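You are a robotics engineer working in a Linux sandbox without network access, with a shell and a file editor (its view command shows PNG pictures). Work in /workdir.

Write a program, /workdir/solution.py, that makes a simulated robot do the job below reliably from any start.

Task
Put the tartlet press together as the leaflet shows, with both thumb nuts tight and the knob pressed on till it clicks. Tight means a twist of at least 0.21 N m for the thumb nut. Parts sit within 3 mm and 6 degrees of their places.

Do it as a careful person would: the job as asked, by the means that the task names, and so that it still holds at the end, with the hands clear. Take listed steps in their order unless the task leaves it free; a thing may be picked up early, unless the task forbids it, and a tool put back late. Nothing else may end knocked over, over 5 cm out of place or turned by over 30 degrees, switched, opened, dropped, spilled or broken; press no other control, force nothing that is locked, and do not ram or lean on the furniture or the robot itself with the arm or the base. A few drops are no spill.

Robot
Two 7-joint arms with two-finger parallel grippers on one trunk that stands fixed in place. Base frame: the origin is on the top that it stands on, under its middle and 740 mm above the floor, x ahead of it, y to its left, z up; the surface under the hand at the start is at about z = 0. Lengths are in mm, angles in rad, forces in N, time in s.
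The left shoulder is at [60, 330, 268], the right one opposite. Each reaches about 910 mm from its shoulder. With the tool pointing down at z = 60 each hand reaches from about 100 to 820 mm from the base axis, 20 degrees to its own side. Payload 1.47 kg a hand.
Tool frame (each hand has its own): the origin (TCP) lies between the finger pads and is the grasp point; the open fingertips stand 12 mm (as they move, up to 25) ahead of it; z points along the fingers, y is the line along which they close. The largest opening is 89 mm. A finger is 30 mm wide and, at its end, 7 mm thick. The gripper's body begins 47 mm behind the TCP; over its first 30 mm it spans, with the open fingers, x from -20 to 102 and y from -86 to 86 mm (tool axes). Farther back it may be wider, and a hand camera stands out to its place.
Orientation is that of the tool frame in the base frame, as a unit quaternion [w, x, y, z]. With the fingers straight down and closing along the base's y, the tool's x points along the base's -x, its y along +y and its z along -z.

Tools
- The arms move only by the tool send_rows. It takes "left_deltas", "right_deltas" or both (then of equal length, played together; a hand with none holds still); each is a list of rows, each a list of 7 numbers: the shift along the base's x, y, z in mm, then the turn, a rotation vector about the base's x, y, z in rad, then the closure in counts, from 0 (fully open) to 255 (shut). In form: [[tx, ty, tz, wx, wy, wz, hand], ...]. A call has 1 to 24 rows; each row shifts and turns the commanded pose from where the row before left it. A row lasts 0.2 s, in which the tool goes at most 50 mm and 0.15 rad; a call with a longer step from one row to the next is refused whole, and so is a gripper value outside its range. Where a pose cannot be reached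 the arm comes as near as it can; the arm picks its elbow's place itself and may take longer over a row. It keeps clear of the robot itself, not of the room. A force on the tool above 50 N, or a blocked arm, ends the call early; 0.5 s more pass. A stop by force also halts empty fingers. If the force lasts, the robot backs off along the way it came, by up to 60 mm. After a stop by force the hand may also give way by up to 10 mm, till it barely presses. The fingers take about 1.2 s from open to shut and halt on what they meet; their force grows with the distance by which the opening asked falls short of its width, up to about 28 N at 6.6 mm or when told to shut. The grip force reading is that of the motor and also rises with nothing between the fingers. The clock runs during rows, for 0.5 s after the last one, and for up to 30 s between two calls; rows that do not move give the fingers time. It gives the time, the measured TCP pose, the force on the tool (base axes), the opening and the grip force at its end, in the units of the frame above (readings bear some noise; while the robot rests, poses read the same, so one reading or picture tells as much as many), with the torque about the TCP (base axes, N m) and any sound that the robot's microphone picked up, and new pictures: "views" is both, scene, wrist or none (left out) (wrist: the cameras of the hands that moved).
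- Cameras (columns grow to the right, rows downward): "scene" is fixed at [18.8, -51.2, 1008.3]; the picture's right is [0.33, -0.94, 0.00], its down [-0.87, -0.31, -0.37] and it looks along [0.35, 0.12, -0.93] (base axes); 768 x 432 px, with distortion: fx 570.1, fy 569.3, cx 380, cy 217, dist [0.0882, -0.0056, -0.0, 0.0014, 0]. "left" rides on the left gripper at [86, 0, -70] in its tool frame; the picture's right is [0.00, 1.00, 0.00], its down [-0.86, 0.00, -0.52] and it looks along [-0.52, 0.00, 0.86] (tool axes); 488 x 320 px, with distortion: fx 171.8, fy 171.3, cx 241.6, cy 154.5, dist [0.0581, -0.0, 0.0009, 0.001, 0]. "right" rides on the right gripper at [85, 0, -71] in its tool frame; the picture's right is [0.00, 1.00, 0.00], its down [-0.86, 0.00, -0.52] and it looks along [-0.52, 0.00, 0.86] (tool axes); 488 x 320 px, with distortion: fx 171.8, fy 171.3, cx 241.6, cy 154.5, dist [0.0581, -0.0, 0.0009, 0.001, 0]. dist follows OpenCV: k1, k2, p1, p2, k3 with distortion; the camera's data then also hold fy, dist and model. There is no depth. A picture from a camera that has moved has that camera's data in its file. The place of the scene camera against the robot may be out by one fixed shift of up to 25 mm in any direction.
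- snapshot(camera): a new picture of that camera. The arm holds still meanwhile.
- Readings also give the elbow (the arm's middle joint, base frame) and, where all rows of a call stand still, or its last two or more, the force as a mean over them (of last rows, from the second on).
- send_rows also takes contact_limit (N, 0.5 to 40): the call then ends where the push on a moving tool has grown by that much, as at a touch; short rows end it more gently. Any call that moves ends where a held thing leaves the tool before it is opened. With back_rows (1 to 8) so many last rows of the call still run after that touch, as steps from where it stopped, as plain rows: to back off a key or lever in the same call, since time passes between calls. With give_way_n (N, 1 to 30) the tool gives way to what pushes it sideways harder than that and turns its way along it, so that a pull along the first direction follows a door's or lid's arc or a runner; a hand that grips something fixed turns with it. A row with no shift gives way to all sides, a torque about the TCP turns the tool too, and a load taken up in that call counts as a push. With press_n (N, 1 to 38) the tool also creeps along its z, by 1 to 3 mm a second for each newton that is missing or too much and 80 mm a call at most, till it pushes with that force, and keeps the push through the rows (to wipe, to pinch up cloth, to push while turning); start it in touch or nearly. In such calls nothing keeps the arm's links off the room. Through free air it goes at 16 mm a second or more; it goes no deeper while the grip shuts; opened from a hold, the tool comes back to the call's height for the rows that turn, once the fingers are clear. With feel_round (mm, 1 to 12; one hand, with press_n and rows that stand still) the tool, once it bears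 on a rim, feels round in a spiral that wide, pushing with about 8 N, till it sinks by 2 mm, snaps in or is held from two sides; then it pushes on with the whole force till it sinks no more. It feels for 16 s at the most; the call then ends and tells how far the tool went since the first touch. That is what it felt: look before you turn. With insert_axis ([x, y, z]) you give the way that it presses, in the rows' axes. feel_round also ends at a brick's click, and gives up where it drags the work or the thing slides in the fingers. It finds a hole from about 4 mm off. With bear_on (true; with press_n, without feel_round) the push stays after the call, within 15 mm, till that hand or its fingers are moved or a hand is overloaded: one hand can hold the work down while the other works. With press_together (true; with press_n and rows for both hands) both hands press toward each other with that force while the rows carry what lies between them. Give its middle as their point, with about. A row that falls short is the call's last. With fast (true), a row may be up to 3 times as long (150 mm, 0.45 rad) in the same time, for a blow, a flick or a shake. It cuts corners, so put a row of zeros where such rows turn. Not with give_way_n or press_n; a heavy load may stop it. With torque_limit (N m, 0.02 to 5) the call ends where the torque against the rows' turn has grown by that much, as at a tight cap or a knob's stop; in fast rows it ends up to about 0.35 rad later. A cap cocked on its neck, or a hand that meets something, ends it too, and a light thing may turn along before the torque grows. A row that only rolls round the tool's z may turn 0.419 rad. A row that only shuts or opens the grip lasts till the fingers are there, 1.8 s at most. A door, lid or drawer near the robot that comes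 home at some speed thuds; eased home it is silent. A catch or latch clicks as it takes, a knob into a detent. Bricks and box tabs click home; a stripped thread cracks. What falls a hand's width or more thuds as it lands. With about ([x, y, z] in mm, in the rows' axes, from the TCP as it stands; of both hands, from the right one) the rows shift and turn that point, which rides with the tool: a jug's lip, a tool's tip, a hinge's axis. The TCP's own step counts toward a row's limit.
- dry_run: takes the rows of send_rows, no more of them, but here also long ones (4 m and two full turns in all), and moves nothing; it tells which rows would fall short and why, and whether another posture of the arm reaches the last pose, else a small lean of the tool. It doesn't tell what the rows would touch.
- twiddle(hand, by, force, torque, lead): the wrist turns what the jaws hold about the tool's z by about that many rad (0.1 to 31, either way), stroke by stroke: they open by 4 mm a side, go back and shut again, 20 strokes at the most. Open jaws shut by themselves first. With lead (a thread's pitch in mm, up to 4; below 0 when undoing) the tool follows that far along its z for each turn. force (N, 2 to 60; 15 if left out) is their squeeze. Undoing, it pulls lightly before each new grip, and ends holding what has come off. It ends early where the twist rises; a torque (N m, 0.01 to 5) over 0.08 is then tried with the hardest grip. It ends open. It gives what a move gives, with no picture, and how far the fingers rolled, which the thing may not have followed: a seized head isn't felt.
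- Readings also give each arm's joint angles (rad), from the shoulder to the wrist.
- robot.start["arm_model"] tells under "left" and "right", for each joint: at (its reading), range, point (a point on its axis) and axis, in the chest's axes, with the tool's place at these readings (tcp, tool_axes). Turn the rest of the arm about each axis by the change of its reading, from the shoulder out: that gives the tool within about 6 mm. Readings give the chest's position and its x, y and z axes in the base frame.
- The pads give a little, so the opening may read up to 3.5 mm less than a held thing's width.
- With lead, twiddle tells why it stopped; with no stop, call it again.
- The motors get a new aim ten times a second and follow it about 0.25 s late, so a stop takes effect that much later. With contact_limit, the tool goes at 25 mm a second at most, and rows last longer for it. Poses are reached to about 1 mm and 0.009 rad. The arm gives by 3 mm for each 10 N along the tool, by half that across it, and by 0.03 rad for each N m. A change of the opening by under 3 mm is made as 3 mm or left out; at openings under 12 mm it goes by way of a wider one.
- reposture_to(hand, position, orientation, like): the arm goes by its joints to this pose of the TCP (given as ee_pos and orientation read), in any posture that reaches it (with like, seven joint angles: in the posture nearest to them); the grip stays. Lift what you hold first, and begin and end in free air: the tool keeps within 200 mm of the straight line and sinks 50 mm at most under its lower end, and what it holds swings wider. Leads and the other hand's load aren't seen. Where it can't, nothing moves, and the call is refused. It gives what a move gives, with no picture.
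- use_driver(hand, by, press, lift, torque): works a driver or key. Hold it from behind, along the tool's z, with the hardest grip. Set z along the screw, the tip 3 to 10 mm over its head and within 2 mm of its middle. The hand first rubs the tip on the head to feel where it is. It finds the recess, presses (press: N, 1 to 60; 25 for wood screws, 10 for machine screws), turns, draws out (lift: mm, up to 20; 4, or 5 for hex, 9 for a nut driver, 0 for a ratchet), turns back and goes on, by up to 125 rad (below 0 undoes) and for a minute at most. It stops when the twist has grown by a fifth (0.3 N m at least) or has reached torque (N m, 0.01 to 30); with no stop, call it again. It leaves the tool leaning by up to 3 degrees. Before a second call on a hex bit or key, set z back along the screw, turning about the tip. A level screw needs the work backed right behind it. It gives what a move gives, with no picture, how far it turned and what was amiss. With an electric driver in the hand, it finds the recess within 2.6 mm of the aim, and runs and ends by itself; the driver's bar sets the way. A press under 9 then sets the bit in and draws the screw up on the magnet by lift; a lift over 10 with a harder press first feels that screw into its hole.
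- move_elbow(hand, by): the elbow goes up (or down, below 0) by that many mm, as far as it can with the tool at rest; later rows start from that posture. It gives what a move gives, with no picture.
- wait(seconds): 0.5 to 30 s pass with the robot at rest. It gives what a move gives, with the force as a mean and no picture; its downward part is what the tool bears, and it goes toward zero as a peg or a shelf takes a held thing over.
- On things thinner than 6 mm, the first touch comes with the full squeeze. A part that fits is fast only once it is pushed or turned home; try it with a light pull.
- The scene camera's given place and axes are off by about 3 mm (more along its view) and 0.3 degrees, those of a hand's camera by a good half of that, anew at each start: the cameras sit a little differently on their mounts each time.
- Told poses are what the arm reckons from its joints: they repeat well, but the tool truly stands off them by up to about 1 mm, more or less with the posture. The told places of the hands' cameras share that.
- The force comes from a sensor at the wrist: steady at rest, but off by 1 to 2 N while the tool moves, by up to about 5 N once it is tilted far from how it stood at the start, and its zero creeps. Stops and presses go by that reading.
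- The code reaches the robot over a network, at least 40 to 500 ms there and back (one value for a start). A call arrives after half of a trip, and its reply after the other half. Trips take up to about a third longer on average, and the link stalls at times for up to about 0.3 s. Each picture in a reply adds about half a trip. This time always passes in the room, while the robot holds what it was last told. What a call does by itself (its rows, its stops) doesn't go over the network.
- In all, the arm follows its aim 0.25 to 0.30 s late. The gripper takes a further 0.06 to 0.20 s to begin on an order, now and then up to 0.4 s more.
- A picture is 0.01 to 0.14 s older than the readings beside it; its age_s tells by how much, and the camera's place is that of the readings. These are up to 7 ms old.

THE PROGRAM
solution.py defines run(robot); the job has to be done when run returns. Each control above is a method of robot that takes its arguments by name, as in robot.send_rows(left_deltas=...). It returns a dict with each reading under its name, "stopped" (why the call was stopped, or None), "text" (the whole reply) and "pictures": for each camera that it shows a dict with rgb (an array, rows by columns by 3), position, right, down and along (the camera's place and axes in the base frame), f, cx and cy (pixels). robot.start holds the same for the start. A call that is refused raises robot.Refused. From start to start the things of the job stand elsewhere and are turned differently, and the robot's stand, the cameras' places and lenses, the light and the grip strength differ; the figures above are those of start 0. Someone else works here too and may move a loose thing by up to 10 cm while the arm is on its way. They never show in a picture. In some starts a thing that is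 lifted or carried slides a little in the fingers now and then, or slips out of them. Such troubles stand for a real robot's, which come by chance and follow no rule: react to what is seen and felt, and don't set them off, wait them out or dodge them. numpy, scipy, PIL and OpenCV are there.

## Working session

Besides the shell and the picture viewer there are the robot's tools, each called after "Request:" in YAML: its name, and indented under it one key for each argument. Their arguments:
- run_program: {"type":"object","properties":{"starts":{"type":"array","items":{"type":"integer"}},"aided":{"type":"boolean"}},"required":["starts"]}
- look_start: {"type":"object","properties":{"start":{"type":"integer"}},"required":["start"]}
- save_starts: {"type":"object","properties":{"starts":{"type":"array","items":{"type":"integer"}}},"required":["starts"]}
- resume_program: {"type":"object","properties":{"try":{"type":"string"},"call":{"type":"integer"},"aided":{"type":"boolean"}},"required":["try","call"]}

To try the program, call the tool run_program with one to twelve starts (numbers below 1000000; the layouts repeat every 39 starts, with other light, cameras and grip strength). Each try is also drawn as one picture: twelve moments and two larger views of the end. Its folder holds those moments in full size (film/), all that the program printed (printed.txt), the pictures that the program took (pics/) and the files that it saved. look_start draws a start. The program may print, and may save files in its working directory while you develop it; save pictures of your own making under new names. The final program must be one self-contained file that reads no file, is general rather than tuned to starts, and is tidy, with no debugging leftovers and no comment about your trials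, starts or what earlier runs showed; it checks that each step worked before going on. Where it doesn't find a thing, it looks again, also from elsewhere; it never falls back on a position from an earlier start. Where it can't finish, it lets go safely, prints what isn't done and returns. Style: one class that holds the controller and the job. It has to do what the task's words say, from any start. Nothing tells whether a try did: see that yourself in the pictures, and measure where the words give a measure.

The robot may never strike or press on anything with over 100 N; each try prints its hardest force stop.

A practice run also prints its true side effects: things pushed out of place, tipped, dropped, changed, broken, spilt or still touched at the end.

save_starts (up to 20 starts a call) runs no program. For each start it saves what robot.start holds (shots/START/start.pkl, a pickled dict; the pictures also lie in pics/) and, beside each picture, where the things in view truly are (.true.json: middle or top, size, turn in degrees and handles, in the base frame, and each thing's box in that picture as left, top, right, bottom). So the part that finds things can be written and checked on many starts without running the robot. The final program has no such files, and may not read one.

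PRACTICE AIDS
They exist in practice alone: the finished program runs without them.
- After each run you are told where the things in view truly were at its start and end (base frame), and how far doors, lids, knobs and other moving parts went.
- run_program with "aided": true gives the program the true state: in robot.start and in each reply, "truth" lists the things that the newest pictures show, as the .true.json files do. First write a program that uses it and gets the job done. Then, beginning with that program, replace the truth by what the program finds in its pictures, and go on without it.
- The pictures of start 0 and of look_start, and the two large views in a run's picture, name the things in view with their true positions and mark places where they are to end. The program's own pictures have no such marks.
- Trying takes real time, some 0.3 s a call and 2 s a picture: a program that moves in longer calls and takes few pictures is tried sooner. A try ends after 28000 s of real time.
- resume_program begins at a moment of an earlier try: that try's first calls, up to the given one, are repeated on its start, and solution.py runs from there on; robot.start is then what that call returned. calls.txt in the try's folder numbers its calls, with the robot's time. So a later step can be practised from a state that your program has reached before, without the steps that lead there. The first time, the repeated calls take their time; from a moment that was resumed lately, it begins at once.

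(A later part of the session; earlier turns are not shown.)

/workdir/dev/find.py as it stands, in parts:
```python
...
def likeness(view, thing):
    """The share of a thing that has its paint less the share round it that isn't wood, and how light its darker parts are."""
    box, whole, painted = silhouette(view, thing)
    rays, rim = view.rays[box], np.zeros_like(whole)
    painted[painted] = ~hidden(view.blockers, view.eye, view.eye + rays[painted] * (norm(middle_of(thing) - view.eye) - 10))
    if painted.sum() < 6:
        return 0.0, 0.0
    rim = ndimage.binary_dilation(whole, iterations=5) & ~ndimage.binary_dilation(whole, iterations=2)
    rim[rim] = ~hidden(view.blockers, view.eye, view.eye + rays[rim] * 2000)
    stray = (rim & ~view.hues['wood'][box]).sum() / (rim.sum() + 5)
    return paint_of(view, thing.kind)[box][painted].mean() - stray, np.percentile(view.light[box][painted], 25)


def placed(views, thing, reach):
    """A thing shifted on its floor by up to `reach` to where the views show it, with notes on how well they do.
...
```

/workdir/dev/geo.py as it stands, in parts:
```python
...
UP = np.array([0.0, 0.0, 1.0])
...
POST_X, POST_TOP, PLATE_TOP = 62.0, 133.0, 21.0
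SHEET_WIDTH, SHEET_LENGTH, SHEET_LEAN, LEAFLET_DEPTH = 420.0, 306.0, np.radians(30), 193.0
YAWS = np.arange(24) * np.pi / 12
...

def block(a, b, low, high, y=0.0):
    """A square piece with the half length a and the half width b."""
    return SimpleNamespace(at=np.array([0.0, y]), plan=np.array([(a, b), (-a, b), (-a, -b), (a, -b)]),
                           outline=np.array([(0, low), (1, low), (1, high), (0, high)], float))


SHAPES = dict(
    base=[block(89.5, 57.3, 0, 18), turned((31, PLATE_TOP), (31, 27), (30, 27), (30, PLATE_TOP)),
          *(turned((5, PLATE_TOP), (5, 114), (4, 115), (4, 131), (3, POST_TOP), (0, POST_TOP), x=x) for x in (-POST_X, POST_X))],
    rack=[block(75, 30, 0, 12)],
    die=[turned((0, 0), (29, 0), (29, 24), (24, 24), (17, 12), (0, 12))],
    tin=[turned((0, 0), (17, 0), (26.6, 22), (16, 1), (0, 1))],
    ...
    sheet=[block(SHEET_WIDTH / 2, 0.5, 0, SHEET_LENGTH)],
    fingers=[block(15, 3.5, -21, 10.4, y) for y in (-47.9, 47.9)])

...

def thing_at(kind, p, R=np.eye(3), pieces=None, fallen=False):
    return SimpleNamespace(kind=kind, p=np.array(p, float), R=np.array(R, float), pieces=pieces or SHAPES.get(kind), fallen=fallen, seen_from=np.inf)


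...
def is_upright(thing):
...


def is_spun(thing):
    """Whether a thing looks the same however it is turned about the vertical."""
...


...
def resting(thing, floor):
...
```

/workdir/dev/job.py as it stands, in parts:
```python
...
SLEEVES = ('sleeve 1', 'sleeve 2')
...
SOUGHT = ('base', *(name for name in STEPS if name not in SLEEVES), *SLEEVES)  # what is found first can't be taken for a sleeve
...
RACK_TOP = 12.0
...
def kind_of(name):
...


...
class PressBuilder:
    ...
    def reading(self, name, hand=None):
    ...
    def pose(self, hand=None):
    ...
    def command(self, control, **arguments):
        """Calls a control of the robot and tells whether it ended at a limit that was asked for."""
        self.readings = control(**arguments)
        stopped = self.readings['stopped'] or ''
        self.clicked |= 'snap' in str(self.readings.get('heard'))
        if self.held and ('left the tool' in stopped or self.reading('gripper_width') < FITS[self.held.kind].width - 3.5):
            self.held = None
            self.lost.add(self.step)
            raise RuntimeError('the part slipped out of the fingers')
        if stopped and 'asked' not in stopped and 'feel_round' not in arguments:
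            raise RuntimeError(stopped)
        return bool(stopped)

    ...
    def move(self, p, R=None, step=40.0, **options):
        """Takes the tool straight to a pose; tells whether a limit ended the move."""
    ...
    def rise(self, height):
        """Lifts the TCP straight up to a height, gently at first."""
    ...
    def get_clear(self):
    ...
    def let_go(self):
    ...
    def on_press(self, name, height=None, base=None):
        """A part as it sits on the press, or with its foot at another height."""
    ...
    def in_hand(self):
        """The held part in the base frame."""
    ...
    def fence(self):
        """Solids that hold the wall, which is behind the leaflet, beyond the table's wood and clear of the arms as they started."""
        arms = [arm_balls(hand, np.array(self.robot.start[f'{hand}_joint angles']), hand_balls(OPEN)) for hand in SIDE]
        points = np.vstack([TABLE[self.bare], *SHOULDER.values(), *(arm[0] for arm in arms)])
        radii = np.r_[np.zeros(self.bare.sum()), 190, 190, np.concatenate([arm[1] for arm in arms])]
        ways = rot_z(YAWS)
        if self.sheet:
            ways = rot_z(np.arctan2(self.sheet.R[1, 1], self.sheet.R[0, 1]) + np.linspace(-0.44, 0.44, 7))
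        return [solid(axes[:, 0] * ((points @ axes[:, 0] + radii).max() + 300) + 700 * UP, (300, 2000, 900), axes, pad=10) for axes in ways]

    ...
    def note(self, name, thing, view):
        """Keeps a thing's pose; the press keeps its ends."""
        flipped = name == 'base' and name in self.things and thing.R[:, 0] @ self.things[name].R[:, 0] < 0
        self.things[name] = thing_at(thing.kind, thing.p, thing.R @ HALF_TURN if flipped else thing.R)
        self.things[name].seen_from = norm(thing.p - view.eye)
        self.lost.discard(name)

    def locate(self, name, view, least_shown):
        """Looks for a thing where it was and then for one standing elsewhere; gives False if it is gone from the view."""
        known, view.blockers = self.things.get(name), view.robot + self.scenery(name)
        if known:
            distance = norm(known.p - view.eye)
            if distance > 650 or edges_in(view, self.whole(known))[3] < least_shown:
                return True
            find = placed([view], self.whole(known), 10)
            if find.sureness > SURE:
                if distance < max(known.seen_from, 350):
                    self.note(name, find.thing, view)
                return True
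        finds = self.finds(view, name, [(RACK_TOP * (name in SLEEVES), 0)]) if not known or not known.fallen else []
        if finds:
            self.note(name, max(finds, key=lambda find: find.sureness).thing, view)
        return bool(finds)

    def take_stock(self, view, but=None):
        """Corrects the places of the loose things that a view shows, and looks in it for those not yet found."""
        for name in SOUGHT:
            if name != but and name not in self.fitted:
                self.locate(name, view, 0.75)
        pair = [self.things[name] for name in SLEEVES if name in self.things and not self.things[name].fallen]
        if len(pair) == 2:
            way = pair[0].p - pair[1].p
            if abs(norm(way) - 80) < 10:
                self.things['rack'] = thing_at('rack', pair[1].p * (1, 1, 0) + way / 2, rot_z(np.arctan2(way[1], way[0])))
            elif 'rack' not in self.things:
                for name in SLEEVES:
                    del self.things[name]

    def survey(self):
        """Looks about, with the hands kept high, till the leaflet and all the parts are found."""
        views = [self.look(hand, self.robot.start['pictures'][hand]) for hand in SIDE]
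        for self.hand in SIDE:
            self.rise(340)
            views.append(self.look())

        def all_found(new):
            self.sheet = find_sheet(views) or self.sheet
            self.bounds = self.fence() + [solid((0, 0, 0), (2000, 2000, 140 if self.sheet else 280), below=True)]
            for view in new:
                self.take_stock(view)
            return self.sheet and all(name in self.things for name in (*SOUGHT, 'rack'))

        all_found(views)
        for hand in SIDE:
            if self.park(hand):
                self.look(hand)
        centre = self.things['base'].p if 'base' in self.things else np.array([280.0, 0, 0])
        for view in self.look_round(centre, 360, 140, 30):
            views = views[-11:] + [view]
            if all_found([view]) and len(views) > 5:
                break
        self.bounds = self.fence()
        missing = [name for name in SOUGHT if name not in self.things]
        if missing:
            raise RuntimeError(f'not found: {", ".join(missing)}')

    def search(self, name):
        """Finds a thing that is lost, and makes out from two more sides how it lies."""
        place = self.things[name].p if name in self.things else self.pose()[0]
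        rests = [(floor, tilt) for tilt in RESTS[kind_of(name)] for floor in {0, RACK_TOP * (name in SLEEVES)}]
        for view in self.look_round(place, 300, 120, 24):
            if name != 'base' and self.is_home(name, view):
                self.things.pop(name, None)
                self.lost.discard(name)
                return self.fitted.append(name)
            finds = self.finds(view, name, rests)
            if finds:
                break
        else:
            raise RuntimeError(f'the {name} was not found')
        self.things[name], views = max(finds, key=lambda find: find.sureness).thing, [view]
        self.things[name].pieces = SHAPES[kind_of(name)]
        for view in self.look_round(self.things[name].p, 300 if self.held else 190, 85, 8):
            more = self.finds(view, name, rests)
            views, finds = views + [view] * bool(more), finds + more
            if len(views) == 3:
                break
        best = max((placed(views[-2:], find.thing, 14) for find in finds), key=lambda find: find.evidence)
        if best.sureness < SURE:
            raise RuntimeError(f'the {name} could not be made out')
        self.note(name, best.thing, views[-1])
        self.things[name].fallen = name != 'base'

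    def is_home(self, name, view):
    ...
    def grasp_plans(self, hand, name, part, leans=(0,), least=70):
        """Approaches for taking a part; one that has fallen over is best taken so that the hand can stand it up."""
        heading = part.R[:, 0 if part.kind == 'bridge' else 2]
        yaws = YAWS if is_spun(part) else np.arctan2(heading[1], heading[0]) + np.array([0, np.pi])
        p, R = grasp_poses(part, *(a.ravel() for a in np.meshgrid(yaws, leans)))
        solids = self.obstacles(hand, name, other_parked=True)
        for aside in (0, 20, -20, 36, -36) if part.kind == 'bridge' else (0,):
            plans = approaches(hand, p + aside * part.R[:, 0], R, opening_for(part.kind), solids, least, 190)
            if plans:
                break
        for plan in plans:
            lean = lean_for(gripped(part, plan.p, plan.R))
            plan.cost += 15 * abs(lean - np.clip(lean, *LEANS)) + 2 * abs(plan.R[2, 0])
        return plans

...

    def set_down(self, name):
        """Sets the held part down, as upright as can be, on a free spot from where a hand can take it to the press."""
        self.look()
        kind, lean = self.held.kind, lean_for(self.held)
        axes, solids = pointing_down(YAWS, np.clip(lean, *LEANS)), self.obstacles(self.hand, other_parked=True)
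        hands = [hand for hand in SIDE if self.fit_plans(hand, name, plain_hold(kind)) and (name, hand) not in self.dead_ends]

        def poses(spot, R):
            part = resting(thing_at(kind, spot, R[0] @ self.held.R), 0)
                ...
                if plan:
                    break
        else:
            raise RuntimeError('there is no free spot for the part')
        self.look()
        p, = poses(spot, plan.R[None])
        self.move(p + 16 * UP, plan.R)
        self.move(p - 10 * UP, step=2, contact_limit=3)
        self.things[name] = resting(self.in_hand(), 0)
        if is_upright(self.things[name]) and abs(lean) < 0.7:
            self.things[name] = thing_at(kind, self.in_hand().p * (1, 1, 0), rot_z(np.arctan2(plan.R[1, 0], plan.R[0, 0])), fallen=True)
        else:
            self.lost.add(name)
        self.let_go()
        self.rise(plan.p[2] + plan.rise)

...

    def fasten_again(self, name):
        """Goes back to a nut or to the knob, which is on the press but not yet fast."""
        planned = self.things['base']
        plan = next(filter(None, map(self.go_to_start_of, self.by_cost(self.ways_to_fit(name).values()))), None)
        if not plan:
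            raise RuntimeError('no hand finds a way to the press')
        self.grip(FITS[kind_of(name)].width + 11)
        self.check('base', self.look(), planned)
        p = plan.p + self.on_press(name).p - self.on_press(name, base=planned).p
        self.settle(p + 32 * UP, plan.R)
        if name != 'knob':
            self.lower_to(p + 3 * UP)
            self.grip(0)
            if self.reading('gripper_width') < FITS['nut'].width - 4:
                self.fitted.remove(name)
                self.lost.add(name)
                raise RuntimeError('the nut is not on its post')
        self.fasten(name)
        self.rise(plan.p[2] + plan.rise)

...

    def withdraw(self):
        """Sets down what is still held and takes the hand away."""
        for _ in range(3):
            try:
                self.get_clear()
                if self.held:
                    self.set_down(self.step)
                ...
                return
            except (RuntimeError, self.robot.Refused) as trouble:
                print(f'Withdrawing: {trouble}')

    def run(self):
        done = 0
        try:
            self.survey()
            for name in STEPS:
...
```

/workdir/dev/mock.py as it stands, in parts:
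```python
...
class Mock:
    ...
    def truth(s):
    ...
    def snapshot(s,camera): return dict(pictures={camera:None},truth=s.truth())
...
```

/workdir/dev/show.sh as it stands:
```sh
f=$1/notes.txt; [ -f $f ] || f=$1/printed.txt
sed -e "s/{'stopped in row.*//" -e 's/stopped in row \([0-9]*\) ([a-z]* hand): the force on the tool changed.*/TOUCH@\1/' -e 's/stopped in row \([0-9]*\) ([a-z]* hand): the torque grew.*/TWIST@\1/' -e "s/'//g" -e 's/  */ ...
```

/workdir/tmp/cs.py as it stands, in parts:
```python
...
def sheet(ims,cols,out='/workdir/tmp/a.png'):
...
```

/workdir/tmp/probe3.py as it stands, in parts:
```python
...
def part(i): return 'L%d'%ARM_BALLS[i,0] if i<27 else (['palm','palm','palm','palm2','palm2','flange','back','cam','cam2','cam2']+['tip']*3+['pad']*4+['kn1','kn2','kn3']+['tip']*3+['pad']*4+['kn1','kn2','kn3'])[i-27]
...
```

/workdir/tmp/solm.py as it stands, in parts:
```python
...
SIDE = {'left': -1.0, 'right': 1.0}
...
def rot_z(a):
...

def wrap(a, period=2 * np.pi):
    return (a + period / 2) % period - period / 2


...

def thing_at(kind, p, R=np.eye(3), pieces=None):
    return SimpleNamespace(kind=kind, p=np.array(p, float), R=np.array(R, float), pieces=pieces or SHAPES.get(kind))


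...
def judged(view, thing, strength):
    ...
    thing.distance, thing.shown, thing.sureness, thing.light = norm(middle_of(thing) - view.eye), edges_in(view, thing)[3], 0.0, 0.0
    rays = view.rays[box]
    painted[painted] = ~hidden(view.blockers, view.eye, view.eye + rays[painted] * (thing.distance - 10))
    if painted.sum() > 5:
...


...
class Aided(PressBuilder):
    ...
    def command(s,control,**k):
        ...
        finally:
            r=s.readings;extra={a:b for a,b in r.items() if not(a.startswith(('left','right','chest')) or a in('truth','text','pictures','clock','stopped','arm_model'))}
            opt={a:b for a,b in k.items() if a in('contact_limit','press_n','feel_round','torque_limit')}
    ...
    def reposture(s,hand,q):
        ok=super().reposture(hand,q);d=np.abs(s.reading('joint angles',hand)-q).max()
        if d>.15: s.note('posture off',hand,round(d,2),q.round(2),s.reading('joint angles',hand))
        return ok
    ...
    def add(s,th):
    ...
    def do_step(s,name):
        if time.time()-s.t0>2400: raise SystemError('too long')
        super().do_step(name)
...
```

```bash
cd /workdir && df -h . | tail -1; du -sh runs; ls runs | tr '\n' ' '; echo; ls runs/011_start21 runs/011_start21/pics | head -30; cat dev/mock.py tmp/data.py; cat tmp/d22.py
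```

```text
/dev/vda        252G  3.1G   79G   4% /
1.6G	runs
003_start0 004_start0 005_start22 006_start22 007_start0 007_start22 007_start4 008_start12 008_start14 008_start18 008_start2 008_start21 008_start26 008_start27 008_start29 008_start31 008_start36 008_start7 008_start9 009_start36 010_start1 010_start3 010_start6 010_start8 011_start13 011_start17 011_start18 011_start2 011_start21 011_start26 011_start29 011_start30 011_start36 011_start8 012_start18 013_start18 013_start21 013_start29 
runs/011_start21:
calls.txt
film
film.png
log.pkl
notes.txt
pics
printed.txt
solution.py

runs/011_start21/pics:
000_left.json
000_left.png
000_right.json
000_right.png
000_scene.json
000_scene.png
007_scene.json
007_scene.png
011_right.json
011_right.png
015_right.json
015_right.png
019_right.json
019_right.png
027_left.json
027_left.png
031_left.json
031_left.png
035_left.json
import sys,pickle,time,importlib,os
sys.path[:0]=['/workdir','/workdir/tmp']
S=importlib.import_module(os.environ.get('MOD','solution'));globals().update({k:v for k,v in vars(S).items() if not k.startswith('__')})
INV={v:k for k,v in NAMES.items()}
class Mock:
    class Refused(Exception): pass
    def __init__(s,n):
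        st=pickle.load(open(f'/workdir/shots/{n}/start.pkl','rb'));s.T=pickle.load(open('/workdir/tmp/allt.pkl','rb'))[n]
        s.th=[t for t in map(true_thing,s.T) if t];s.q={h:np.array(st[h+'_joint angles']) for h in SIDE};s.w={h:88.8 for h in SIDE};s.clock=0;s.held=None;s.turn=0;s.calls=0
        s.start=s.reply();s.start['pictures']={}
    def truth(s):
        H={'die':24,'tin':22,'punch':117,'sleeve':80,'bridge':16,'nut':14,'bush':24,'ring':10.5,'knob':35}
        return [t for t in s.T if t['name']=='leaflet']+[dict(name=INV[t.kind],centre=list(t.p+t.R[:,2]*H.get(t.kind,0)/2),yaw=np.degrees(np.arctan2(t.R[1,0],t.R[0,0])),tilt=round(np.degrees(np.arccos(min(1,t.R[2,2])))),foot_top_z=[t.p[2],0]) for t in s.th if t.kind!='leaflet']
    def reply(s,stopped=None):
        r=dict(stopped=stopped,clock=s.clock,truth=s.truth());s.calls+=1
        for h in SIDE:
            p,R=link_frames(h,s.q[h])[7];r.update({h+'_ee_pos':p,h+'_orientation':np.roll(Rotation.from_matrix(R).as_quat(),1),h+'_joint angles':s.q[h],h+'_gripper_width':s.w[h],h+'_contact_force':[0,0,0],h+'_torque':[0,0,0]})
        return r
    def carry(s,h):
        if s.held and s.held[0]==h:
            p,R=link_frames(h,s.q[h])[7];_,t,a,B=s.held;t.p=p+R@a;t.R=R@B
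    heard=None
    def snapshot(s,camera): return dict(pictures={camera:None},truth=s.truth())
    def dry_run(s,**k): return dict(text='ok')
    def reposture_to(s,hand,position,orientation,like):
        s.q[hand]=np.array(like);s.clock+=3;s.carry(hand);return s.reply()
    def send_rows(s,left_deltas=None,right_deltas=None,contact_limit=None,torque_limit=None,**k):
        h='left' if left_deltas else 'right';p,R=link_frames(h,s.q[h])[7];s.clock+=.7
        for row in left_deltas or right_deltas:
            assert norm(row[:3])<=50 and norm(row[3:6])<=(.419 if norm(row[:3])<1e-9 else .15),row
            w=88.8-.35*row[6]
            if s.held and s.held[0]==h:
                if w>s.w[h]+1: s.held=None;s.w[h]=w
            else:
                s.w[h]=w
                for t in s.th:
                    if t.kind in FITS and w<FITS[t.kind].width and norm((t.p-p)[:2])<22 and t.p[2]<p[2]<t.p[2]+FITS[t.kind].tip+45:
                        s.held=(h,t,R.T@(t.p-p),R.T@t.R);s.w[h]=FITS[t.kind].width
            b=[u for u in s.th if u.kind=='base'][0]
            if s.held and s.held[1].kind=='die' and s.held[1].p[2]<23 and norm((s.held[1].p-b.p)[:2])<5: b.p=b.p+np.r_[row[:2],0]
            p=p+row[:3];R=Rotation.from_rotvec(row[3:6]).as_matrix()@R;s.clock+=.2
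            if torque_limit:
                s.turn-=row[5];p=p+UP*row[5]*14/48
                if s.turn>48: return s.reply('asked')
            elif contact_limit: s.turn=0
            stop=None
            if k.get('press_n') and not torque_limit: p=p-UP*4
            if (contact_limit or k.get('press_n') and not torque_limit) and s.held:
                t=s.held[1];f=p+R@s.held[2];b=[u for u in s.th if u.kind=='base'][0]
                z=({'nut':132}.get(t.kind,FITS[t.kind].home) if norm((f-b.p)[:2])<70 else 0)
                if f[2]<z: p=p+UP*(z-f[2]);stop='asked' if contact_limit else None
            s.q[h]=follow(h,s.q[h],p,R,2)[-1];s.carry(h)
            if joint_room(s.q[h])<0: raise SystemError(f'joint limit {s.q[h].round(2)}')
            if stop: return s.reply(stop)
        return dict(s.reply(),heard='snap' if k.get('press_n',0)>20 else None)
for n in map(int,sys.argv[1:]):
    m=Mock(n);b=Aided(m);b.save=lambda:0;b.screw_down=lambda *a:PressBuilder.screw_down(b,*a);t0=time.time();print('==== layout',n)
    if not os.environ.get('V'): b.note=lambda *a:print('  ',*a[:7],*a[9:]) if a[0] in('NO WAY','REFUSED','SLID','not seen') or (a[0]=='plan' and(a[6] not in(0,.4) or a[12]>5)) else None
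    b.survey()
    for name in STEPS:
        if name in b.things:
            try: b.do_step(name)
            except (RuntimeError,SystemError) as e: print('FAILED',e);break
        else: b.fitted.append(name)
    print('   clock',round(m.clock),'calls',m.calls,'cpu',round(time.time()-t0),flush=True)
import sys,pickle,glob;sys.path[:0]=['/workdir/tmp','/workdir/dev','/workdir']
import numpy as np,cv2
from scipy.spatial.transform import Rotation
from cs import sheet,lab
def runs(pat='0[01][178]*'):
    for f in sorted(glob.glob(f'/workdir/runs/{pat}/log.pkl')): yield f.split('/')[-2],pickle.load(open(f,'rb'))
def tool(e,h=None):
    h=h or e['cam'];w,x,y,z=e['st'][h+'_orientation'];return np.array(e['st'][h+'_ee_pos']),Rotation.from_quat([x,y,z,w]).as_matrix()
from solm import *
def robot_solids(e):
    S=list(TRUNK)
    for h in SIDE:
        c,r,l=arm_balls(h,np.array(e['st'][h+'_joint angles']),hand_balls(e['st'][h+'_gripper_width']))
        S+=[solid(a,(b,b,b),rounded=3) for a,b in zip(c,r)]
    return [s for s in S if norm(s.centre-e['pic']['position'])>s.half.min()+22]
def draw(e,view,things,k=4,crop=None,col=(0,255,0)):
    im=cv2.resize(e['pic']['rgb'][:,:,::-1],None,fx=k,fy=k,interpolation=cv2.INTER_CUBIC);Q=[]
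    for t in things:
        P=edges_in(view,t)[0];q=(project(view,P)+.5)*k;Q.append(q)
        for a in q: cv2.circle(im,(int(a[0]),int(a[1])),1,col,-1)
    if crop:
        q=np.vstack(Q);m=((q.min(0)+q.max(0))/2).astype(int) if len(q) else np.array([244*k,160*k]);w=max(crop,int(np.ptp(q,axis=0).max()*.6)) if len(q) else crop
        im=cv2.copyMakeBorder(im,w,w,w,w,0)[m[1]:m[1]+2*w,m[0]:m[0]+2*w];im=cv2.resize(im,(2*crop,2*crop),interpolation=cv2.INTER_AREA)
    return im
MOUNT=np.array([85,0,-70.])
def mkview(e,mount=MOUNT):
    p,R=tool(e);v=view_of(e['pic'],p+R@mount);v.blockers=[];return v
def mount_of(L,h):
    r=[]
    for e in L:
        if e['cam']==h and e['st'][h+'_gripper_width']>88.5 and e['tag'] in('start','survey'):
            p,R=tool(e);t,q=align([mkview(e)],thing_at('fingers',p,R),np.c_[R.T*8,np.zeros((3,3))]);r.append(MOUNT+R.T@(p-t.p))
    return np.median(r,0),np.std(r,0)
MOUNTS=pickle.load(open('/workdir/tmp/mounts.pkl','rb'))
def scene(name,e,bias=0):
    v=mkview(e,MOUNTS[name][e['cam']]+bias);th=[t for t in map(true_thing,e['truth']) if t];return v,th
def blockers(e,th,t): return robot_solids(e)+[s for u in th if u is not t and u.kind!='leaflet' for s in solids_of(u)]
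def flat(kind,r,a=.15): return [(r,0,0,0,0,0),(0,r,0,0,0,0)]+[(0,0,0,0,0,a)]*(kind in('base','bridge','rack'))
from data import *
import collections,time
D=collections.defaultdict(list);bias=np.array([.4,0,0]);ims=[]
for name,L in runs('0[01][18]*'):
    last=None
    for e in L:
        first=e['tag']!=last;last=e['tag']
        if e['cam']=='scene' or not first and e['tag'][:4]=='pick' or not e['tag'].startswith(('pick','search')): continue
        k=e['tag'].split()[1];p,R=tool(e);v,th=scene(name,e,bias);c=[t for t in th if t.kind==k and t.p[2]<15]
        if not c or k=='bridge' or len(D[k])>11 and e['tag'][0]=='p': continue
        t=min(c,key=lambda t:norm(t.centre-p));t0=time.time();S=robot_solids(e)+[leaflet_solid(u,0) for u in th if u.kind=='leaflet']+[s for u in th if u is not t and u.kind not in('leaflet','rack') for s in solids_of(u)]
        masked=covered(v,S);v.blockers=S+[s for u in th if u.kind=='rack' for s in solids_of(u)]
        G=[placed(v,g,12) for g in guesses(v,k,[(f,a) for a in RESTS[k] for f in((0,12) if k=='sleeve' else(0,))],masked)];G.sort(key=lambda g:-g.sureness)
        tl=lambda g:round(np.degrees(np.arccos(g.R[2,2])))
        if t.tilt>5: print('FALLEN',name,k,t.tilt,[(tl(g),round(g.sureness,2),round(g.dbg,2),round(g.light,2)) for g in G]);ims.append(draw(e,v,G[:1],8,200));continue
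        good=[g for g in G if tl(g)==0 and norm(g.p-t.p)<6];bad=[g for g in G if not(tl(g)==0 and norm(g.p-t.p)<6)]
        D[k].append(f'{good[0].sureness if good else 0:.2f}/'+(f'{bad[0].sureness:.2f}@{tl(bad[0])}' if bad else '-'));D[k+' t'].append(round(time.time()-t0,1))
for k in sorted(D): print(k,*D[k])
sheet(ims,4)
```

```bash
cd /workdir && cp dev/stub.py dev/stub0.py && python - <<'EOF'
import re
def sub(f,a,b,n=1):
    s=open(f).read();assert s.count(a)>=1,(f,a);open(f,'w').write(s.replace(a,b) if n==0 else s.replace(a,b,n))
g='dev/geo.py';j='dev/job.py';f='dev/find.py';k='dev/kin.py'
sub(g,'def block(a, b, low, high, y=0.0):','def block(a, b, low, high, at=(0, 0)):')
sub(g,'at=np.array([0.0, y]), plan=np.array([(a, b)','at=np.array(at, float), plan=np.array([(a, b)')
sub(g,'block(15, 3.5, -21, 10.4, y)','block(15, 3.5, -21, 10.4, (0.4, y))')
sub(g,'SHEET_WIDTH, SHEET_LENGTH, SHEET_LEAN, LEAFLET_DEPTH = 420.0, 306.0, np.radians(30), 193.0','SHEET_WIDTH, SHEET_LENGTH, SHEET_LEAN = 420.0, 306.0, np.radians(30)')
sub(g,'''def thing_at(kind, p, R=np.eye(3), pieces=None, fallen=False):
    return SimpleNamespace(kind=kind, p=np.array(p, float), R=np.array(R, float), pieces=pieces or SHAPES.get(kind), fallen=fallen, seen_from=np.inf)''',
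'''def thing_at(kind, p, R=np.eye(3), pieces=None):
    return SimpleNamespace(kind=kind, p=np.array(p, float), R=np.array(R, float), pieces=pieces or SHAPES.get(kind), seen_from=np.inf)''')
sub(k,'def wrap(a,','''def heading(v):
    return np.arctan2(v[1], v[0])


def wrap(a,''')
sub(f,'    rays, rim = view.rays[box], np.zeros_like(whole)\n','    rays = view.rays[box]\n')
sub(j,'np.arctan2(self.sheet.R[1, 1], self.sheet.R[0, 1])','heading(self.sheet.R[:, 1])')
sub(j,'''        finds = self.finds(view, name, [(RACK_TOP * (name in SLEEVES), 0)]) if not known or not known.fallen else []
''','''            if not is_upright(known):
                return False
        finds = self.finds(view, name, [(known.p[2] if known else RACK_TOP * (name in SLEEVES), 0)])
''')
sub(j,'if name in self.things and not self.things[name].fallen]','if name in self.things and abs(self.things[name].p[2] - RACK_TOP) < 1]')
sub(j,'rot_z(np.arctan2(way[1], way[0]))','rot_z(heading(way))')
sub(j,'''        for self.hand in SIDE:
            self.rise(340)''','''        for hand in SIDE:
            self.hand = hand
            self.rise(340)''')
sub(j,'''        self.things[name], views = max(finds, key=lambda find: find.sureness).thing, [view]
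        self.things[name].pieces = SHAPES[kind_of(name)]
''','''        views = [view]
        self.note(name, max(finds, key=lambda find: find.sureness).thing, view)
''')
sub(j,'''        self.things[name].fallen = name != 'base'
''','''        self.lost.discard(name)
''')
sub(j,'''        self.things[name].seen_from = norm(thing.p - view.eye)
        self.lost.discard(name)
''','''        self.things[name].seen_from = norm(thing.p - view.eye)
''')
sub(j,'''        heading = part.R[:, 0 if part.kind == 'bridge' else 2]
        yaws = YAWS if is_spun(part) else np.arctan2(heading[1], heading[0]) + np.array([0, np.pi])''','''        yaws = YAWS if is_spun(part) else heading(part.R[:, 0 if part.kind == 'bridge' else 2]) + np.array([0, np.pi])''')
sub(j,'''        self.things[name] = resting(self.in_hand(), 0)
        if is_upright(self.things[name]) and abs(lean) < 0.7:
            self.things[name] = thing_at(kind, self.in_hand().p * (1, 1, 0), rot_z(np.arctan2(plan.R[1, 0], plan.R[0, 0])), fallen=True)
        else:
            self.lost.add(name)
''','''        part = self.in_hand()
        self.things[name] = thing_at(kind, part.p * (1, 1, 0), rot_z(heading(part.R[:, 0])))
        if not is_upright(part) or abs(lean) > 0.7:
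            self.lost.add(name)
''')
sub(j,'''                print(f'Withdrawing: {trouble}')
''','''                print(f'Withdrawing: {trouble}')
        if self.held:
            self.move(self.pose()[0] * (1, 1, 0), step=5, contact_limit=4)
            self.let_go()
            self.get_clear()
''')
EOF
cat > dev/stub.py <<'EOF'


import pickle,time
MODE=dict(survey=False)
class Aided(PressBuilder):
    def __init__(s,robot):
        super().__init__(robot);s.log=[];s.t0=time.time();s.c0=time.process_time();s.truth=[];s.stack=[]
    def say(s,*a): print(f"[{s.readings['clock']:.0f}|{time.process_time()-s.c0:.0f}]",*a,flush=True,file=open('notes.txt','a'))
    def command(s,control,**k):
        if time.time()-s.t0>3300: raise SystemError('too long')
        try: return super().command(control,**k)
        except s.robot.Refused as e: s.say('REFUSED',e,k.get('hand'),s.reading('joint angles',k.get('hand')).round(2).tolist(),np.round(k.get('like',0),2).tolist());raise
        finally:
            r=s.readings;extra={a:b for a,b in r.items() if not(a.startswith(('left','right','chest')) or a in('truth','text','pictures','clock','stopped','arm_model'))}
            opt={a:b for a,b in k.items() if a in('contact_limit','press_n','feel_round','torque_limit')}
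            if (opt and 'torque_limit' not in opt) or extra or r['stopped']: s.say('   ',opt,s.reading('ee_pos'),'F',s.reading('contact_force'),'w',s.reading('gripper_width'),(r['stopped'] or '')[:110],extra or '')
    def reposture(s,hand,q):
        ok=super().reposture(hand,q);d=np.abs(s.reading('joint angles',hand)-q).max()
        if d>.15: s.say('posture off',hand,round(d,2),q.round(2),s.reading('joint angles',hand))
        return ok
    def go_to_start_of(s,plans):
        p=super().go_to_start_of(plans)
        if not p: s.say('NO WAY',len(plans));return p
        s.say('plan',p.hand,p.p.round(),'yaw',round(heading(p.R[:,0]),2),'lean',round(np.arcsin(p.R[2,0]),2),'rise',round(p.rise),'cost',round(p.cost,1));return p
    def look(s,hand=None,picture=None):
        hand=hand or s.hand;r=s.robot.start
        if picture is None: r=s.robot.snapshot(camera=hand);picture=r['pictures'][hand]
        s.truth=[t for t in map(true_thing,r.get('truth',[])) if t];cp=lambda t:t and thing_at(t.kind,t.p,t.R)
        e=dict(tag='/'.join(s.stack),cam=hand,pic=picture,truth=r.get('truth',[]),st={k:v for k,v in s.readings.items() if k not in('pictures','truth','text','arm_model')},held=cp(s.held),hand=s.hand,fitted=list(s.fitted),things={k:cp(v) for k,v in s.things.items()},sheet=cp(s.sheet),step=s.step)
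        s.log.append(e);before=s.held
        v=super().look(hand,picture);e['eye']=v.eye
        if s.held:
            t=s.near(s.in_hand());d=t and s.pose()[1].T@(s.mid(s.in_hand())-t.centre)
            if s.held is not before or t and norm(d)>2.5: s.say(f'HELD #{len(s.log)-1}',s.held.kind,'moved' if s.held is not before else 'kept',(s.held.p-before.p).round(1),'tilt',round(np.degrees(np.arccos(s.in_hand().R[2,2]))),'| err',t and d.round(1),'true tilt',t and t.tilt)
        return v
    def mid(s,t): return t.p+t.R[:,2]*{'base':POST_TOP,'punch':116.5,'rack':12}.get(t.kind,t.pieces[0].outline[:,1].max())/2
    def near(s,t): return min([u for u in s.truth if u.kind==t.kind],key=lambda u:norm(u.centre-s.mid(t)),default=None)
    def err(s,t):
        u=s.near(t)
        if not u: return '?'
        d=(s.mid(t)-u.centre)[:2].round(1).tolist();tl=round(np.degrees(np.arccos(min(1,t.R[2,2]))))
        return f'{d}'+(f' yaw {np.degrees(wrap(heading(t.R[:,0])-heading(u.R[:,0]),np.pi)):.1f}' if t.kind in('base','bridge','rack') else '')+(f' tilt {tl}/{u.tilt}' if tl or u.tilt else '')
    def note(s,name,thing,view):
        old=s.things.get(name);super().note(name,thing,view);u=s.near(thing)
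        if old and norm(old.p-thing.p)>9 or s.truth and (not u or norm((s.mid(thing)-u.centre)[:2])>8): s.say(f'NOTE #{len(s.log)-1}',name,old and old.p.round(),'->',thing.p.round(),'err',s.err(thing))
    def check(s,name,view,planned):
        super().check(name,view,planned)
        s.say(f'  check #{len(s.log)-1}',name,'z',round(s.pose()[0][2]),'err',s.err(s.things[name]),'' if s.things[name] is not planned else 'NOT UPDATED')
    def is_home(s,name,view):
        ok=super().is_home(name,view);f=placed([view],s.on_press(name),3)
        s.say(f'HOME #{len(s.log)-1}',name,ok,round(f.sureness,2),'shown',round(f.shown,2),'true',(lambda u:u and (u.centre-s.mid(s.on_press(name))).round(1))(s.near(s.on_press(name))));return ok
    def survey(s):
        try: super().survey()
        finally:
            T=[t for e in s.log for t in map(true_thing,e['truth']) if t];s.truth=T
            lf=[t for t in T if t.kind=='leaflet']
            s.say('SURVEY views',len(s.log),'sheet',s.sheet and lf and ((s.sheet.p-lf[0].p).round()[:2],round(np.degrees(wrap(heading(s.sheet.R[:,0])-heading(lf[0].R[:,0]))))),'missing',[n for n in(*SOUGHT,'rack') if n not in s.things],
                  'errs',{n:(lambda u:u and round(norm((s.mid(t)-u.centre)[:2]),1))(s.near(t)) for n,t in s.things.items()})
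        if MODE['survey']: raise SystemError('survey only')
    def save(s): pickle.dump(s.log,open('log.pkl','wb'))
def _wrap(n):
    f=getattr(Aided,n)
    def g(s,*a,**k):
        s.stack.append(n)
        if n!='survey': s.say('>>',n,*[x for x in a if isinstance(x,str)])
        try: return f(s,*a,**k)
        except RuntimeError as e:
            if len(s.stack)==1: s.say('TROUBLE',n,e)
            raise
        finally: s.stack.pop()
    setattr(Aided,n,g)
for _n in('survey','search','take','fit','set_down','fasten_again','withdraw'): _wrap(_n)
def run(robot):
    b=Aided(robot)
    try: b.run()
    except SystemError as e: b.say('GAVE UP',e)
    except Exception:
        import traceback;b.say('CRASH',traceback.format_exc())
    finally: b.save();b.say('end',b.fitted)
EOF
cat > dev/build.sh <<'EOF'
cd /workdir; cat dev/head.py dev/kin.py dev/geo.py dev/plan.py dev/see.py dev/find.py dev/job.py dev/truth.py dev/stub.py $1 > solution.py; cp solution.py tmp/solm.py; python -c "import solution"
EOF
sh dev/build.sh; python -m pyflakes solution.py 2>&1 | head
```

```text
python3.13: No module named pyflakes
```

Request:
run_program:
  starts: [0,22]
  aided: true

```text
start 0: the program ran to its end; ended at 424 s after 302 calls; force stops 0; side effects: none; picture: runs/014_start0/film.png
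truly, at the start (base frame, mm): tartlet press base middle [328.0, 105.0, 67.0], turned 175.0 degrees; press die middle [99.0, 141.0, 12.0], turned -82.0 degrees; fluted tartlet tin middle [424.0, 275.0, 11.0], turned 21.0 degrees; press punch middle [379.0, 459.0, 58.0], turned -48.0 degrees; spacer sleeve middle [214.0, 455.0, 52.0], turned -90.0 degrees; spacer sleeve middle [215.0, 375.0, 52.0], turned -90.0 degrees; press bridge middle [445.0, -248.0, 8.0], turned -41.0 degrees; guide bush middle [168.0, -53.0, 12.0], turned 151.0 degrees; stop ring middle [302.0, -329.0, 5.0], turned -154.0 degrees; thumb nut middle [380.0, 208.0, 7.0], turned -94.0 degrees; thumb nut middle [226.0, -77.0, 7.0], turned -147.0 degrees; palm knob middle [515.0, -36.0, 18.0], turned -129.0 degrees; leaflet middle [620.0, 237.0, 133.0], turned -88.0 degrees; peg rack middle [215.0, 415.0, 17.0], turned -90.0 degrees
truly, at the end (base frame, mm): tartlet press base middle [328.0, 105.0, 67.0], turned 175.0 degrees; press die middle [328.0, 104.0, 33.0], turned -82.0 degrees; fluted tartlet tin middle [424.0, 275.0, 11.0], turned 21.0 degrees; press punch middle [379.0, 459.0, 58.0], turned -48.0 degrees; spacer sleeve middle [214.0, 455.0, 52.0], turned -90.0 degrees; spacer sleeve middle [215.0, 375.0, 52.0], turned -90.0 degrees; press bridge middle [445.0, -248.0, 8.0], turned -41.0 degrees; guide bush middle [168.0, -53.0, 12.0], turned 151.0 degrees; stop ring middle [302.0, -329.0, 5.0], turned -154.0 degrees; thumb nut middle [380.0, 208.0, 7.0], turned -94.0 degrees; thumb nut middle [226.0, -77.0, 7.0], turned -147.0 degrees; palm knob middle [515.0, -36.0, 18.0], turned -129.0 degrees
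tin: the tin is not where it was
tin: the tin is not where it was
tin: the tin is not where it was
tin: the tin is not where it was
tin: the tin is not where it was
tin: the tin is not where it was
tin: the tin is not where it was
tin: the tin is not where it was
tin: the tin is not where it was
tin: the tin is not where it was
tin: the tin is not where it was
tin: the tin is not where it was
tin: the tin is not where it was
Stopped: the tin could not be fitted. Not done: tin, punch, sleeve 1, sleeve 2, bridge, nut 1, nut 2, bush, ring, knob.

start 22: the program ran to its end; ended at 507 s after 368 calls; force stops 0; side effects: none; picture: runs/014_start22/film.png
truly, at the start (base frame, mm): tartlet press base middle [355.0, 201.0, 67.0], turned -133.0 degrees; press die middle [344.0, 367.0, 12.0], turned 111.0 degrees; fluted tartlet tin middle [561.0, 338.0, 11.0], turned 155.0 degrees; press punch middle [404.0, 528.0, 58.0], turned -172.0 degrees; spacer sleeve middle [554.0, 456.0, 52.0], turned -139.0 degrees; spacer sleeve middle [494.0, 403.0, 52.0], turned -139.0 degrees; press bridge middle [261.0, -232.0, 8.0], turned 131.0 degrees; guide bush middle [113.0, 91.0, 12.0], turned -71.0 degrees; stop ring middle [270.0, -133.0, 5.0], turned 33.0 degrees; thumb nut middle [429.0, 123.0, 7.0], turned 30.0 degrees; thumb nut middle [339.0, -64.0, 7.0], turned -27.0 degrees; palm knob middle [1.0, 120.0, 18.0], turned 102.0 degrees; leaflet middle [677.0, 116.0, 133.0], turned -130.0 degrees; peg rack middle [524.0, 429.0, 17.0], turned -139.0 degrees
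truly, at the end (base frame, mm): tartlet press base middle [355.0, 201.0, 67.0], turned -133.0 degrees; press die middle [355.0, 201.0, 33.0], turned 55.0 degrees; fluted tartlet tin middle [561.0, 338.0, 11.0], turned 155.0 degrees; press punch middle [404.0, 528.0, 58.0], turned -172.0 degrees; spacer sleeve middle [554.0, 456.0, 52.0], turned -139.0 degrees; spacer sleeve middle [494.0, 403.0, 52.0], turned -139.0 degrees; press bridge middle [261.0, -232.0, 8.0], turned 131.0 degrees; guide bush middle [113.0, 91.0, 12.0], turned -71.0 degrees; stop ring middle [270.0, -133.0, 5.0], turned 33.0 degrees; thumb nut middle [429.0, 123.0, 7.0], turned 30.0 degrees; thumb nut middle [339.0, -64.0, 7.0], turned -27.0 degrees; palm knob middle [1.0, 120.0, 18.0], turned 102.0 degrees
die: the part slipped out of the fingers
tin: the tin is not where it was
tin: the tin is not where it was
tin: the tin is not where it was
tin: the tin is not where it was
tin: the tin is not where it was
tin: the tin is not where it was
tin: the tin is not where it was
tin: the tin is not where it was
tin: the tin is not where it was
tin: the tin is not where it was
tin: the tin is not where it was
tin: the tin is not where it was
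tin: the tin is not where it was
Stopped: the tin could not be fitted. Not done: tin, punch, sleeve 1, sleeve 2, bridge, nut 1, nut 2, bush, ring, knob.
```

```bash
cd /workdir && sh dev/show.sh runs/014_start0 | head -60; echo; sh dev/show.sh runs/014_start22 | head -70
```

```text
[18|7] plan right [426. 116. 360.] yaw 2.05 lean 0.4 rise 0 cost -1.2
[31|9] plan left [225. 242. 360.] yaw -2.13 lean 0.4 rise 0 cost -1.0
[32|11] SURVEY views 8 sheet (array([0., 1.]), 0) missing [] errs {tin: np.float64(2.9), punch: np.float64(1.7), nut 1: np.float64(1.5), knob: np.float64(0.5), base: np.f
[32|11] >> take die
[43|12] posture off right 0.22 [ 1.12 0.03 0.37 2.04 -0.01 1.08 0.71] [ 0.904 0.024 0.588 2.039 -0.016 1.082 0.716]
[43|12] plan right [100. 142. 30.] yaw 0.79 lean 0.0 rise 190 cost -0.1
[45|13] check #8 die z 221 err [-0.6, 1.4] 
[49|13] check #9 die z 76 err [-0.7, 0.8] 
[52|13] {cl: 4} [ 98.9 141.8 30.1] F [-0.3 -0.2 -0.3] w 76.0 
[52|13] check #10 die z 30 err [-0.0, 0.8] 
[58|13] >> fit die
[61|13] plan right [328. 105. 51.] yaw 0.79 lean 0.0 rise 169 cost 0.5
[61|14] check #11 base z 220 err [-0.7, -0.1] yaw -0.0 
[63|14] check #12 base z 68 err [-1.1, -0.5] yaw -0.0 
[68|14] {cl: 4} [327.5 105.2 51.4] F [-0.1 0.2 -0.1] w 58.0 TOUCH@6
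[71|15] check #13 base z 220 err [-1.1, 0.5] yaw -0.0 
[71|15] HOME #13 die True 0.7 shown 0.79 true [ 1.1 -1.5 0. ]
[71|15] >> take tin
[84|17] plan left [427. 276. 36.] yaw 1.31 lean 0.0 rise 190 cost -0.5
[85|18] check #14 tin z 227 err [1.8, -0.1] 
[90|18] TROUBLE take the tin is not where it was
[92|18] >> search tin
[94|18] plan left [505. 244. 300.] yaw 1.97 lean 0.4 rise 0 cost -1.2
[95|19] HOME #16 tin False 0.0 shown 0.79 true [ 97.1 169.5 -33. ]
[97|19] plan left [483. 253. 190.] yaw 1.95 lean 0.4 rise 0 cost -1.2
[105|20] plan left [335. 325. 190.] yaw -1.69 lean 0.4 rise 0 cost -1.0
[106|21] >> take tin
[111|23] plan left [425. 276. 36.] yaw -2.62 lean 0.0 rise 190 cost -0.3
[113|24] check #19 tin z 227 err [1.7, 0.1] 
[117|24] TROUBLE take the tin is not where it was
[119|24] >> search tin
[121|24] plan left [506. 303. 300.] yaw -1.61 lean 0.4 rise 0 cost -1.4
[122|24] HOME #21 tin False 0.0 shown 0.83 true [ 97.1 169.5 -33. ]
[124|25] plan left [487. 282. 190.] yaw -2.26 lean 0.4 rise 0 cost -1.0
[127|25] plan left [338. 332. 190.] yaw -1.76 lean 0.4 rise 0 cost -1.1
[128|26] >> take tin
[133|28] plan left [426. 276. 36.] yaw -2.62 lean 0.0 rise 190 cost -0.4
[135|28] check #24 tin z 226 err [1.9, 0.1] 
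[139|29] TROUBLE take the tin is not where it was
[141|29] >> search tin
[148|29] plan left [511. 278. 300.] yaw 1.98 lean 0.4 rise 0 cost -1.2
[149|29] HOME #26 tin False 0.0 shown 0.61 true [ 97.1 169.5 -33. ]
[151|30] plan left [484. 296. 190.] yaw 2.29 lean 0.4 rise 0 cost -1.1
[159|30] plan left [335. 324. 190.] yaw -1.69 lean 0.4 rise 0 cost -1.0
[160|31] >> take tin
[165|34] plan left [425. 275. 36.] yaw -2.62 lean 0.0 rise 190 cost -0.3
[166|34] check #29 tin z 226 err [1.6, 0.3] 
[170|35] TROUBLE take the tin is not where it was
[172|35] >> search tin
[179|35] plan left [504. 242. 300.] yaw 1.94 lean 0.4 rise 0 cost -1.2
[180|35] HOME #31 tin False 0.0 shown 0.79 true [ 97.1 169.5 -33. ]
[182|35] plan left [485. 292. 190.] yaw 2.23 lean 0.4 rise 0 cost -1.1
[191|36] plan left [382. 369. 190.] yaw -1.91 lean 0.4 rise 0 cost -1.3
[192|37] >> take tin
[196|39] plan left [426. 276. 36.] yaw -2.62 lean 0.0 rise 190 cost -0.3
[197|39] check #34 tin z 226 err [1.8, 0.9] 
[201|40] TROUBLE take the tin is not where it was
[203|40] >> search tin
[205|40] posture off left 0.16 [-0.05 0.09 -0.03 1.72 0.31 1.58 -2.28] [ 0.096 0.093 -0.19 1.726 0.326 1.581 -2.288]
[205|40] plan left [509. 291. 300.] yaw -2.16 lean 0.4 rise 0 cost -1.3

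[19|6] plan right [452. 212. 360.] yaw 2.05 lean 0.4 rise 0 cost -0.3
[32|9] plan left [250. 338. 360.] yaw -1.73 lean 0.4 rise 0 cost -1.1
[39|11] plan left [292. -11. 360.] yaw 0.09 lean 0.4 rise 0 cost -1.2
[40|13] SURVEY views 9 sheet (array([-0., -0.]), 0) missing [] errs {base: np.float64(1.5), die: np.float64(1.4), tin: np.float64(3.6), punch: np.float64(2.3), nut 1: np.
[40|13] >> take die
[47|15] plan left [343. 366. 30.] yaw 1.57 lean 0.0 rise 190 cost 0.4
[50|16] check #9 die z 221 err [-1.6, 0.9] 
[54|16] check #10 die z 75 err [-0.3, 0.5] 
[59|16] {cl: 4} [343.4 367.7 29.8] F [ 0.4 -0.2 0.6] w 75.9 
[59|17] check #11 die z 30 err [0.2, 0.8] 
[66|17] >> fit die
[67|17] {} [344.1 367.9 219.9] F [ 0.2 -0.2 0.1] w 0.0 stopped (left hand): the held thing left the tool; the commanded pose is now the measured one {heard: thud, stopped
[67|17] TROUBLE fit the part slipped out of the fingers
[68|17] >> search die
[70|17] plan left [423. 336. 300.] yaw 1.55 lean 0.4 rise 0 cost -1.3
[72|17] HOME #12 die False 0.0 shown 0.85 true [ 47.8 155.7 -21. ]
[79|18] plan left [457. 376. 190.] yaw -1.69 lean 0.4 rise 0 cost -1.2
[82|19] plan left [303. 403. 190.] yaw -1.61 lean 0.4 rise 0 cost -1.0
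[83|20] NOTE #14 die [398. 361. 24.] -> [401. 359. 0.] err [-0.1, -0.2]
[83|20] >> take die
[89|22] plan left [401. 359. 30.] yaw -0.79 lean 0.0 rise 190 cost 0.9
[91|23] check #15 die z 221 err [-0.2, 0.8] 
[95|23] check #16 die z 75 err [-0.8, 0.8] 
[100|23] {cl: 4} [400.9 360.1 30.5] F [0.3 0. 0.5] w 75.9 
[100|23] check #17 die z 30 err [-0.2, 1.2] 
[108|23] >> fit die
[110|23] plan left [353. 203. 51.] yaw -1.57 lean 0.0 rise 169 cost 0.8
[110|24] check #18 base z 220 err [-0.8, 1.5] yaw 0.0 
[112|24] check #19 base z 68 err [-0.1, 1.0] yaw -0.2 
[117|24] {cl: 4} [354.5 200.9 51.4] F [ 0.2 -0.4 0.5] w 58.0 TOUCH@6
[120|25] check #20 base z 220 err [-0.8, 0.8] yaw -0.2 
[120|25] HOME #20 die True 0.75 shown 0.8 true [ 0.8 -0.8 0. ]
[120|25] >> take tin
[125|27] plan left [559. 341. 36.] yaw -1.31 lean 0.0 rise 190 cost 0.2
[128|27] check #21 tin z 226 err [0.3, 1.4] 
[131|27] check #22 tin z 82 err [0.2, 1.8] 
[136|27] {cl: 4} [561.8 339.8 35.8] F [-0.1 -0.3 0.3] w 72.0 
[136|28] TROUBLE take the tin is not where it was
[139|28] >> search tin
[141|28] plan left [646. 347. 300.] yaw -1.86 lean 0.4 rise 0 cost -0.8
[142|28] HOME #24 tin False 0.0 shown 0.78 true [206.8 136.2 -33. ]
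[144|28] plan left [621. 349. 190.] yaw -1.76 lean 0.4 rise 0 cost -1.1
[148|29] plan left [482. 405. 190.] yaw -1.11 lean 0.4 rise 0 cost -1.3
[150|29] >> take tin
[154|31] plan left [562. 339. 36.] yaw -1.31 lean 0.0 rise 190 cost 0.2
[155|31] check #27 tin z 226 err [1.0, 1.4] 
[160|32] check #28 tin z 82 err [-0.0, 2.4] 
[164|32] {cl: 4} [560.6 340.5 36.8] F [ 0.5 -0.1 0.4] w 72.0 
[164|32] TROUBLE take the tin is not where it was
[167|32] >> search tin
[169|32] plan left [641. 369. 300.] yaw -1.59 lean 0.4 rise 0 cost -1.0
[170|32] HOME #30 tin False 0.0 shown 0.7 true [206.8 136.2 -33. ]
[172|33] plan left [620. 353. 190.] yaw -2.09 lean 0.4 rise 0 cost -1.0
[176|33] plan left [519. 432. 190.] yaw -1.14 lean 0.4 rise 0 cost -1.4
[177|34] >> take tin
[182|35] plan left [562. 339. 36.] yaw -1.31 lean 0.0 rise 190 cost 0.2
[183|36] check #33 tin z 226 err [0.9, 1.6] 
[187|36] check #34 tin z 82 err [0.3, 2.5] 
[192|36] {cl: 4} [561.1 340.6 36.5] F [ 0.7 -0.1 0.3] w 72.0 
[192|37] TROUBLE take the tin is not where it was
[195|37] >> search tin
[197|37] plan left [643. 364. 300.] yaw -1.66 lean 0.4 rise 0 cost -1.0
[198|37] HOME #36 tin False 0.0 shown 0.72 true [206.8 136.2 -33. ]
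[200|37] plan left [618. 316. 190.] yaw -2.31 lean 0.4 rise 0 cost -0.9
[204|38] plan left [474. 393. 190.] yaw -0.96 lean 0.4 rise 0 cost -1.3
[205|38] >> take tin
[209|40] plan left [562. 339. 36.] yaw -1.31 lean 0.0 rise 190 cost 0.2
[210|40] check #39 tin z 226 err [0.5, 2.1] 
[214|41] check #40 tin z 82 err [0.1, 2.1] 
[220|41] {cl: 4} [561.4 340.2 36. ] F [0.3 0.3 0.2] w 72.0 
```

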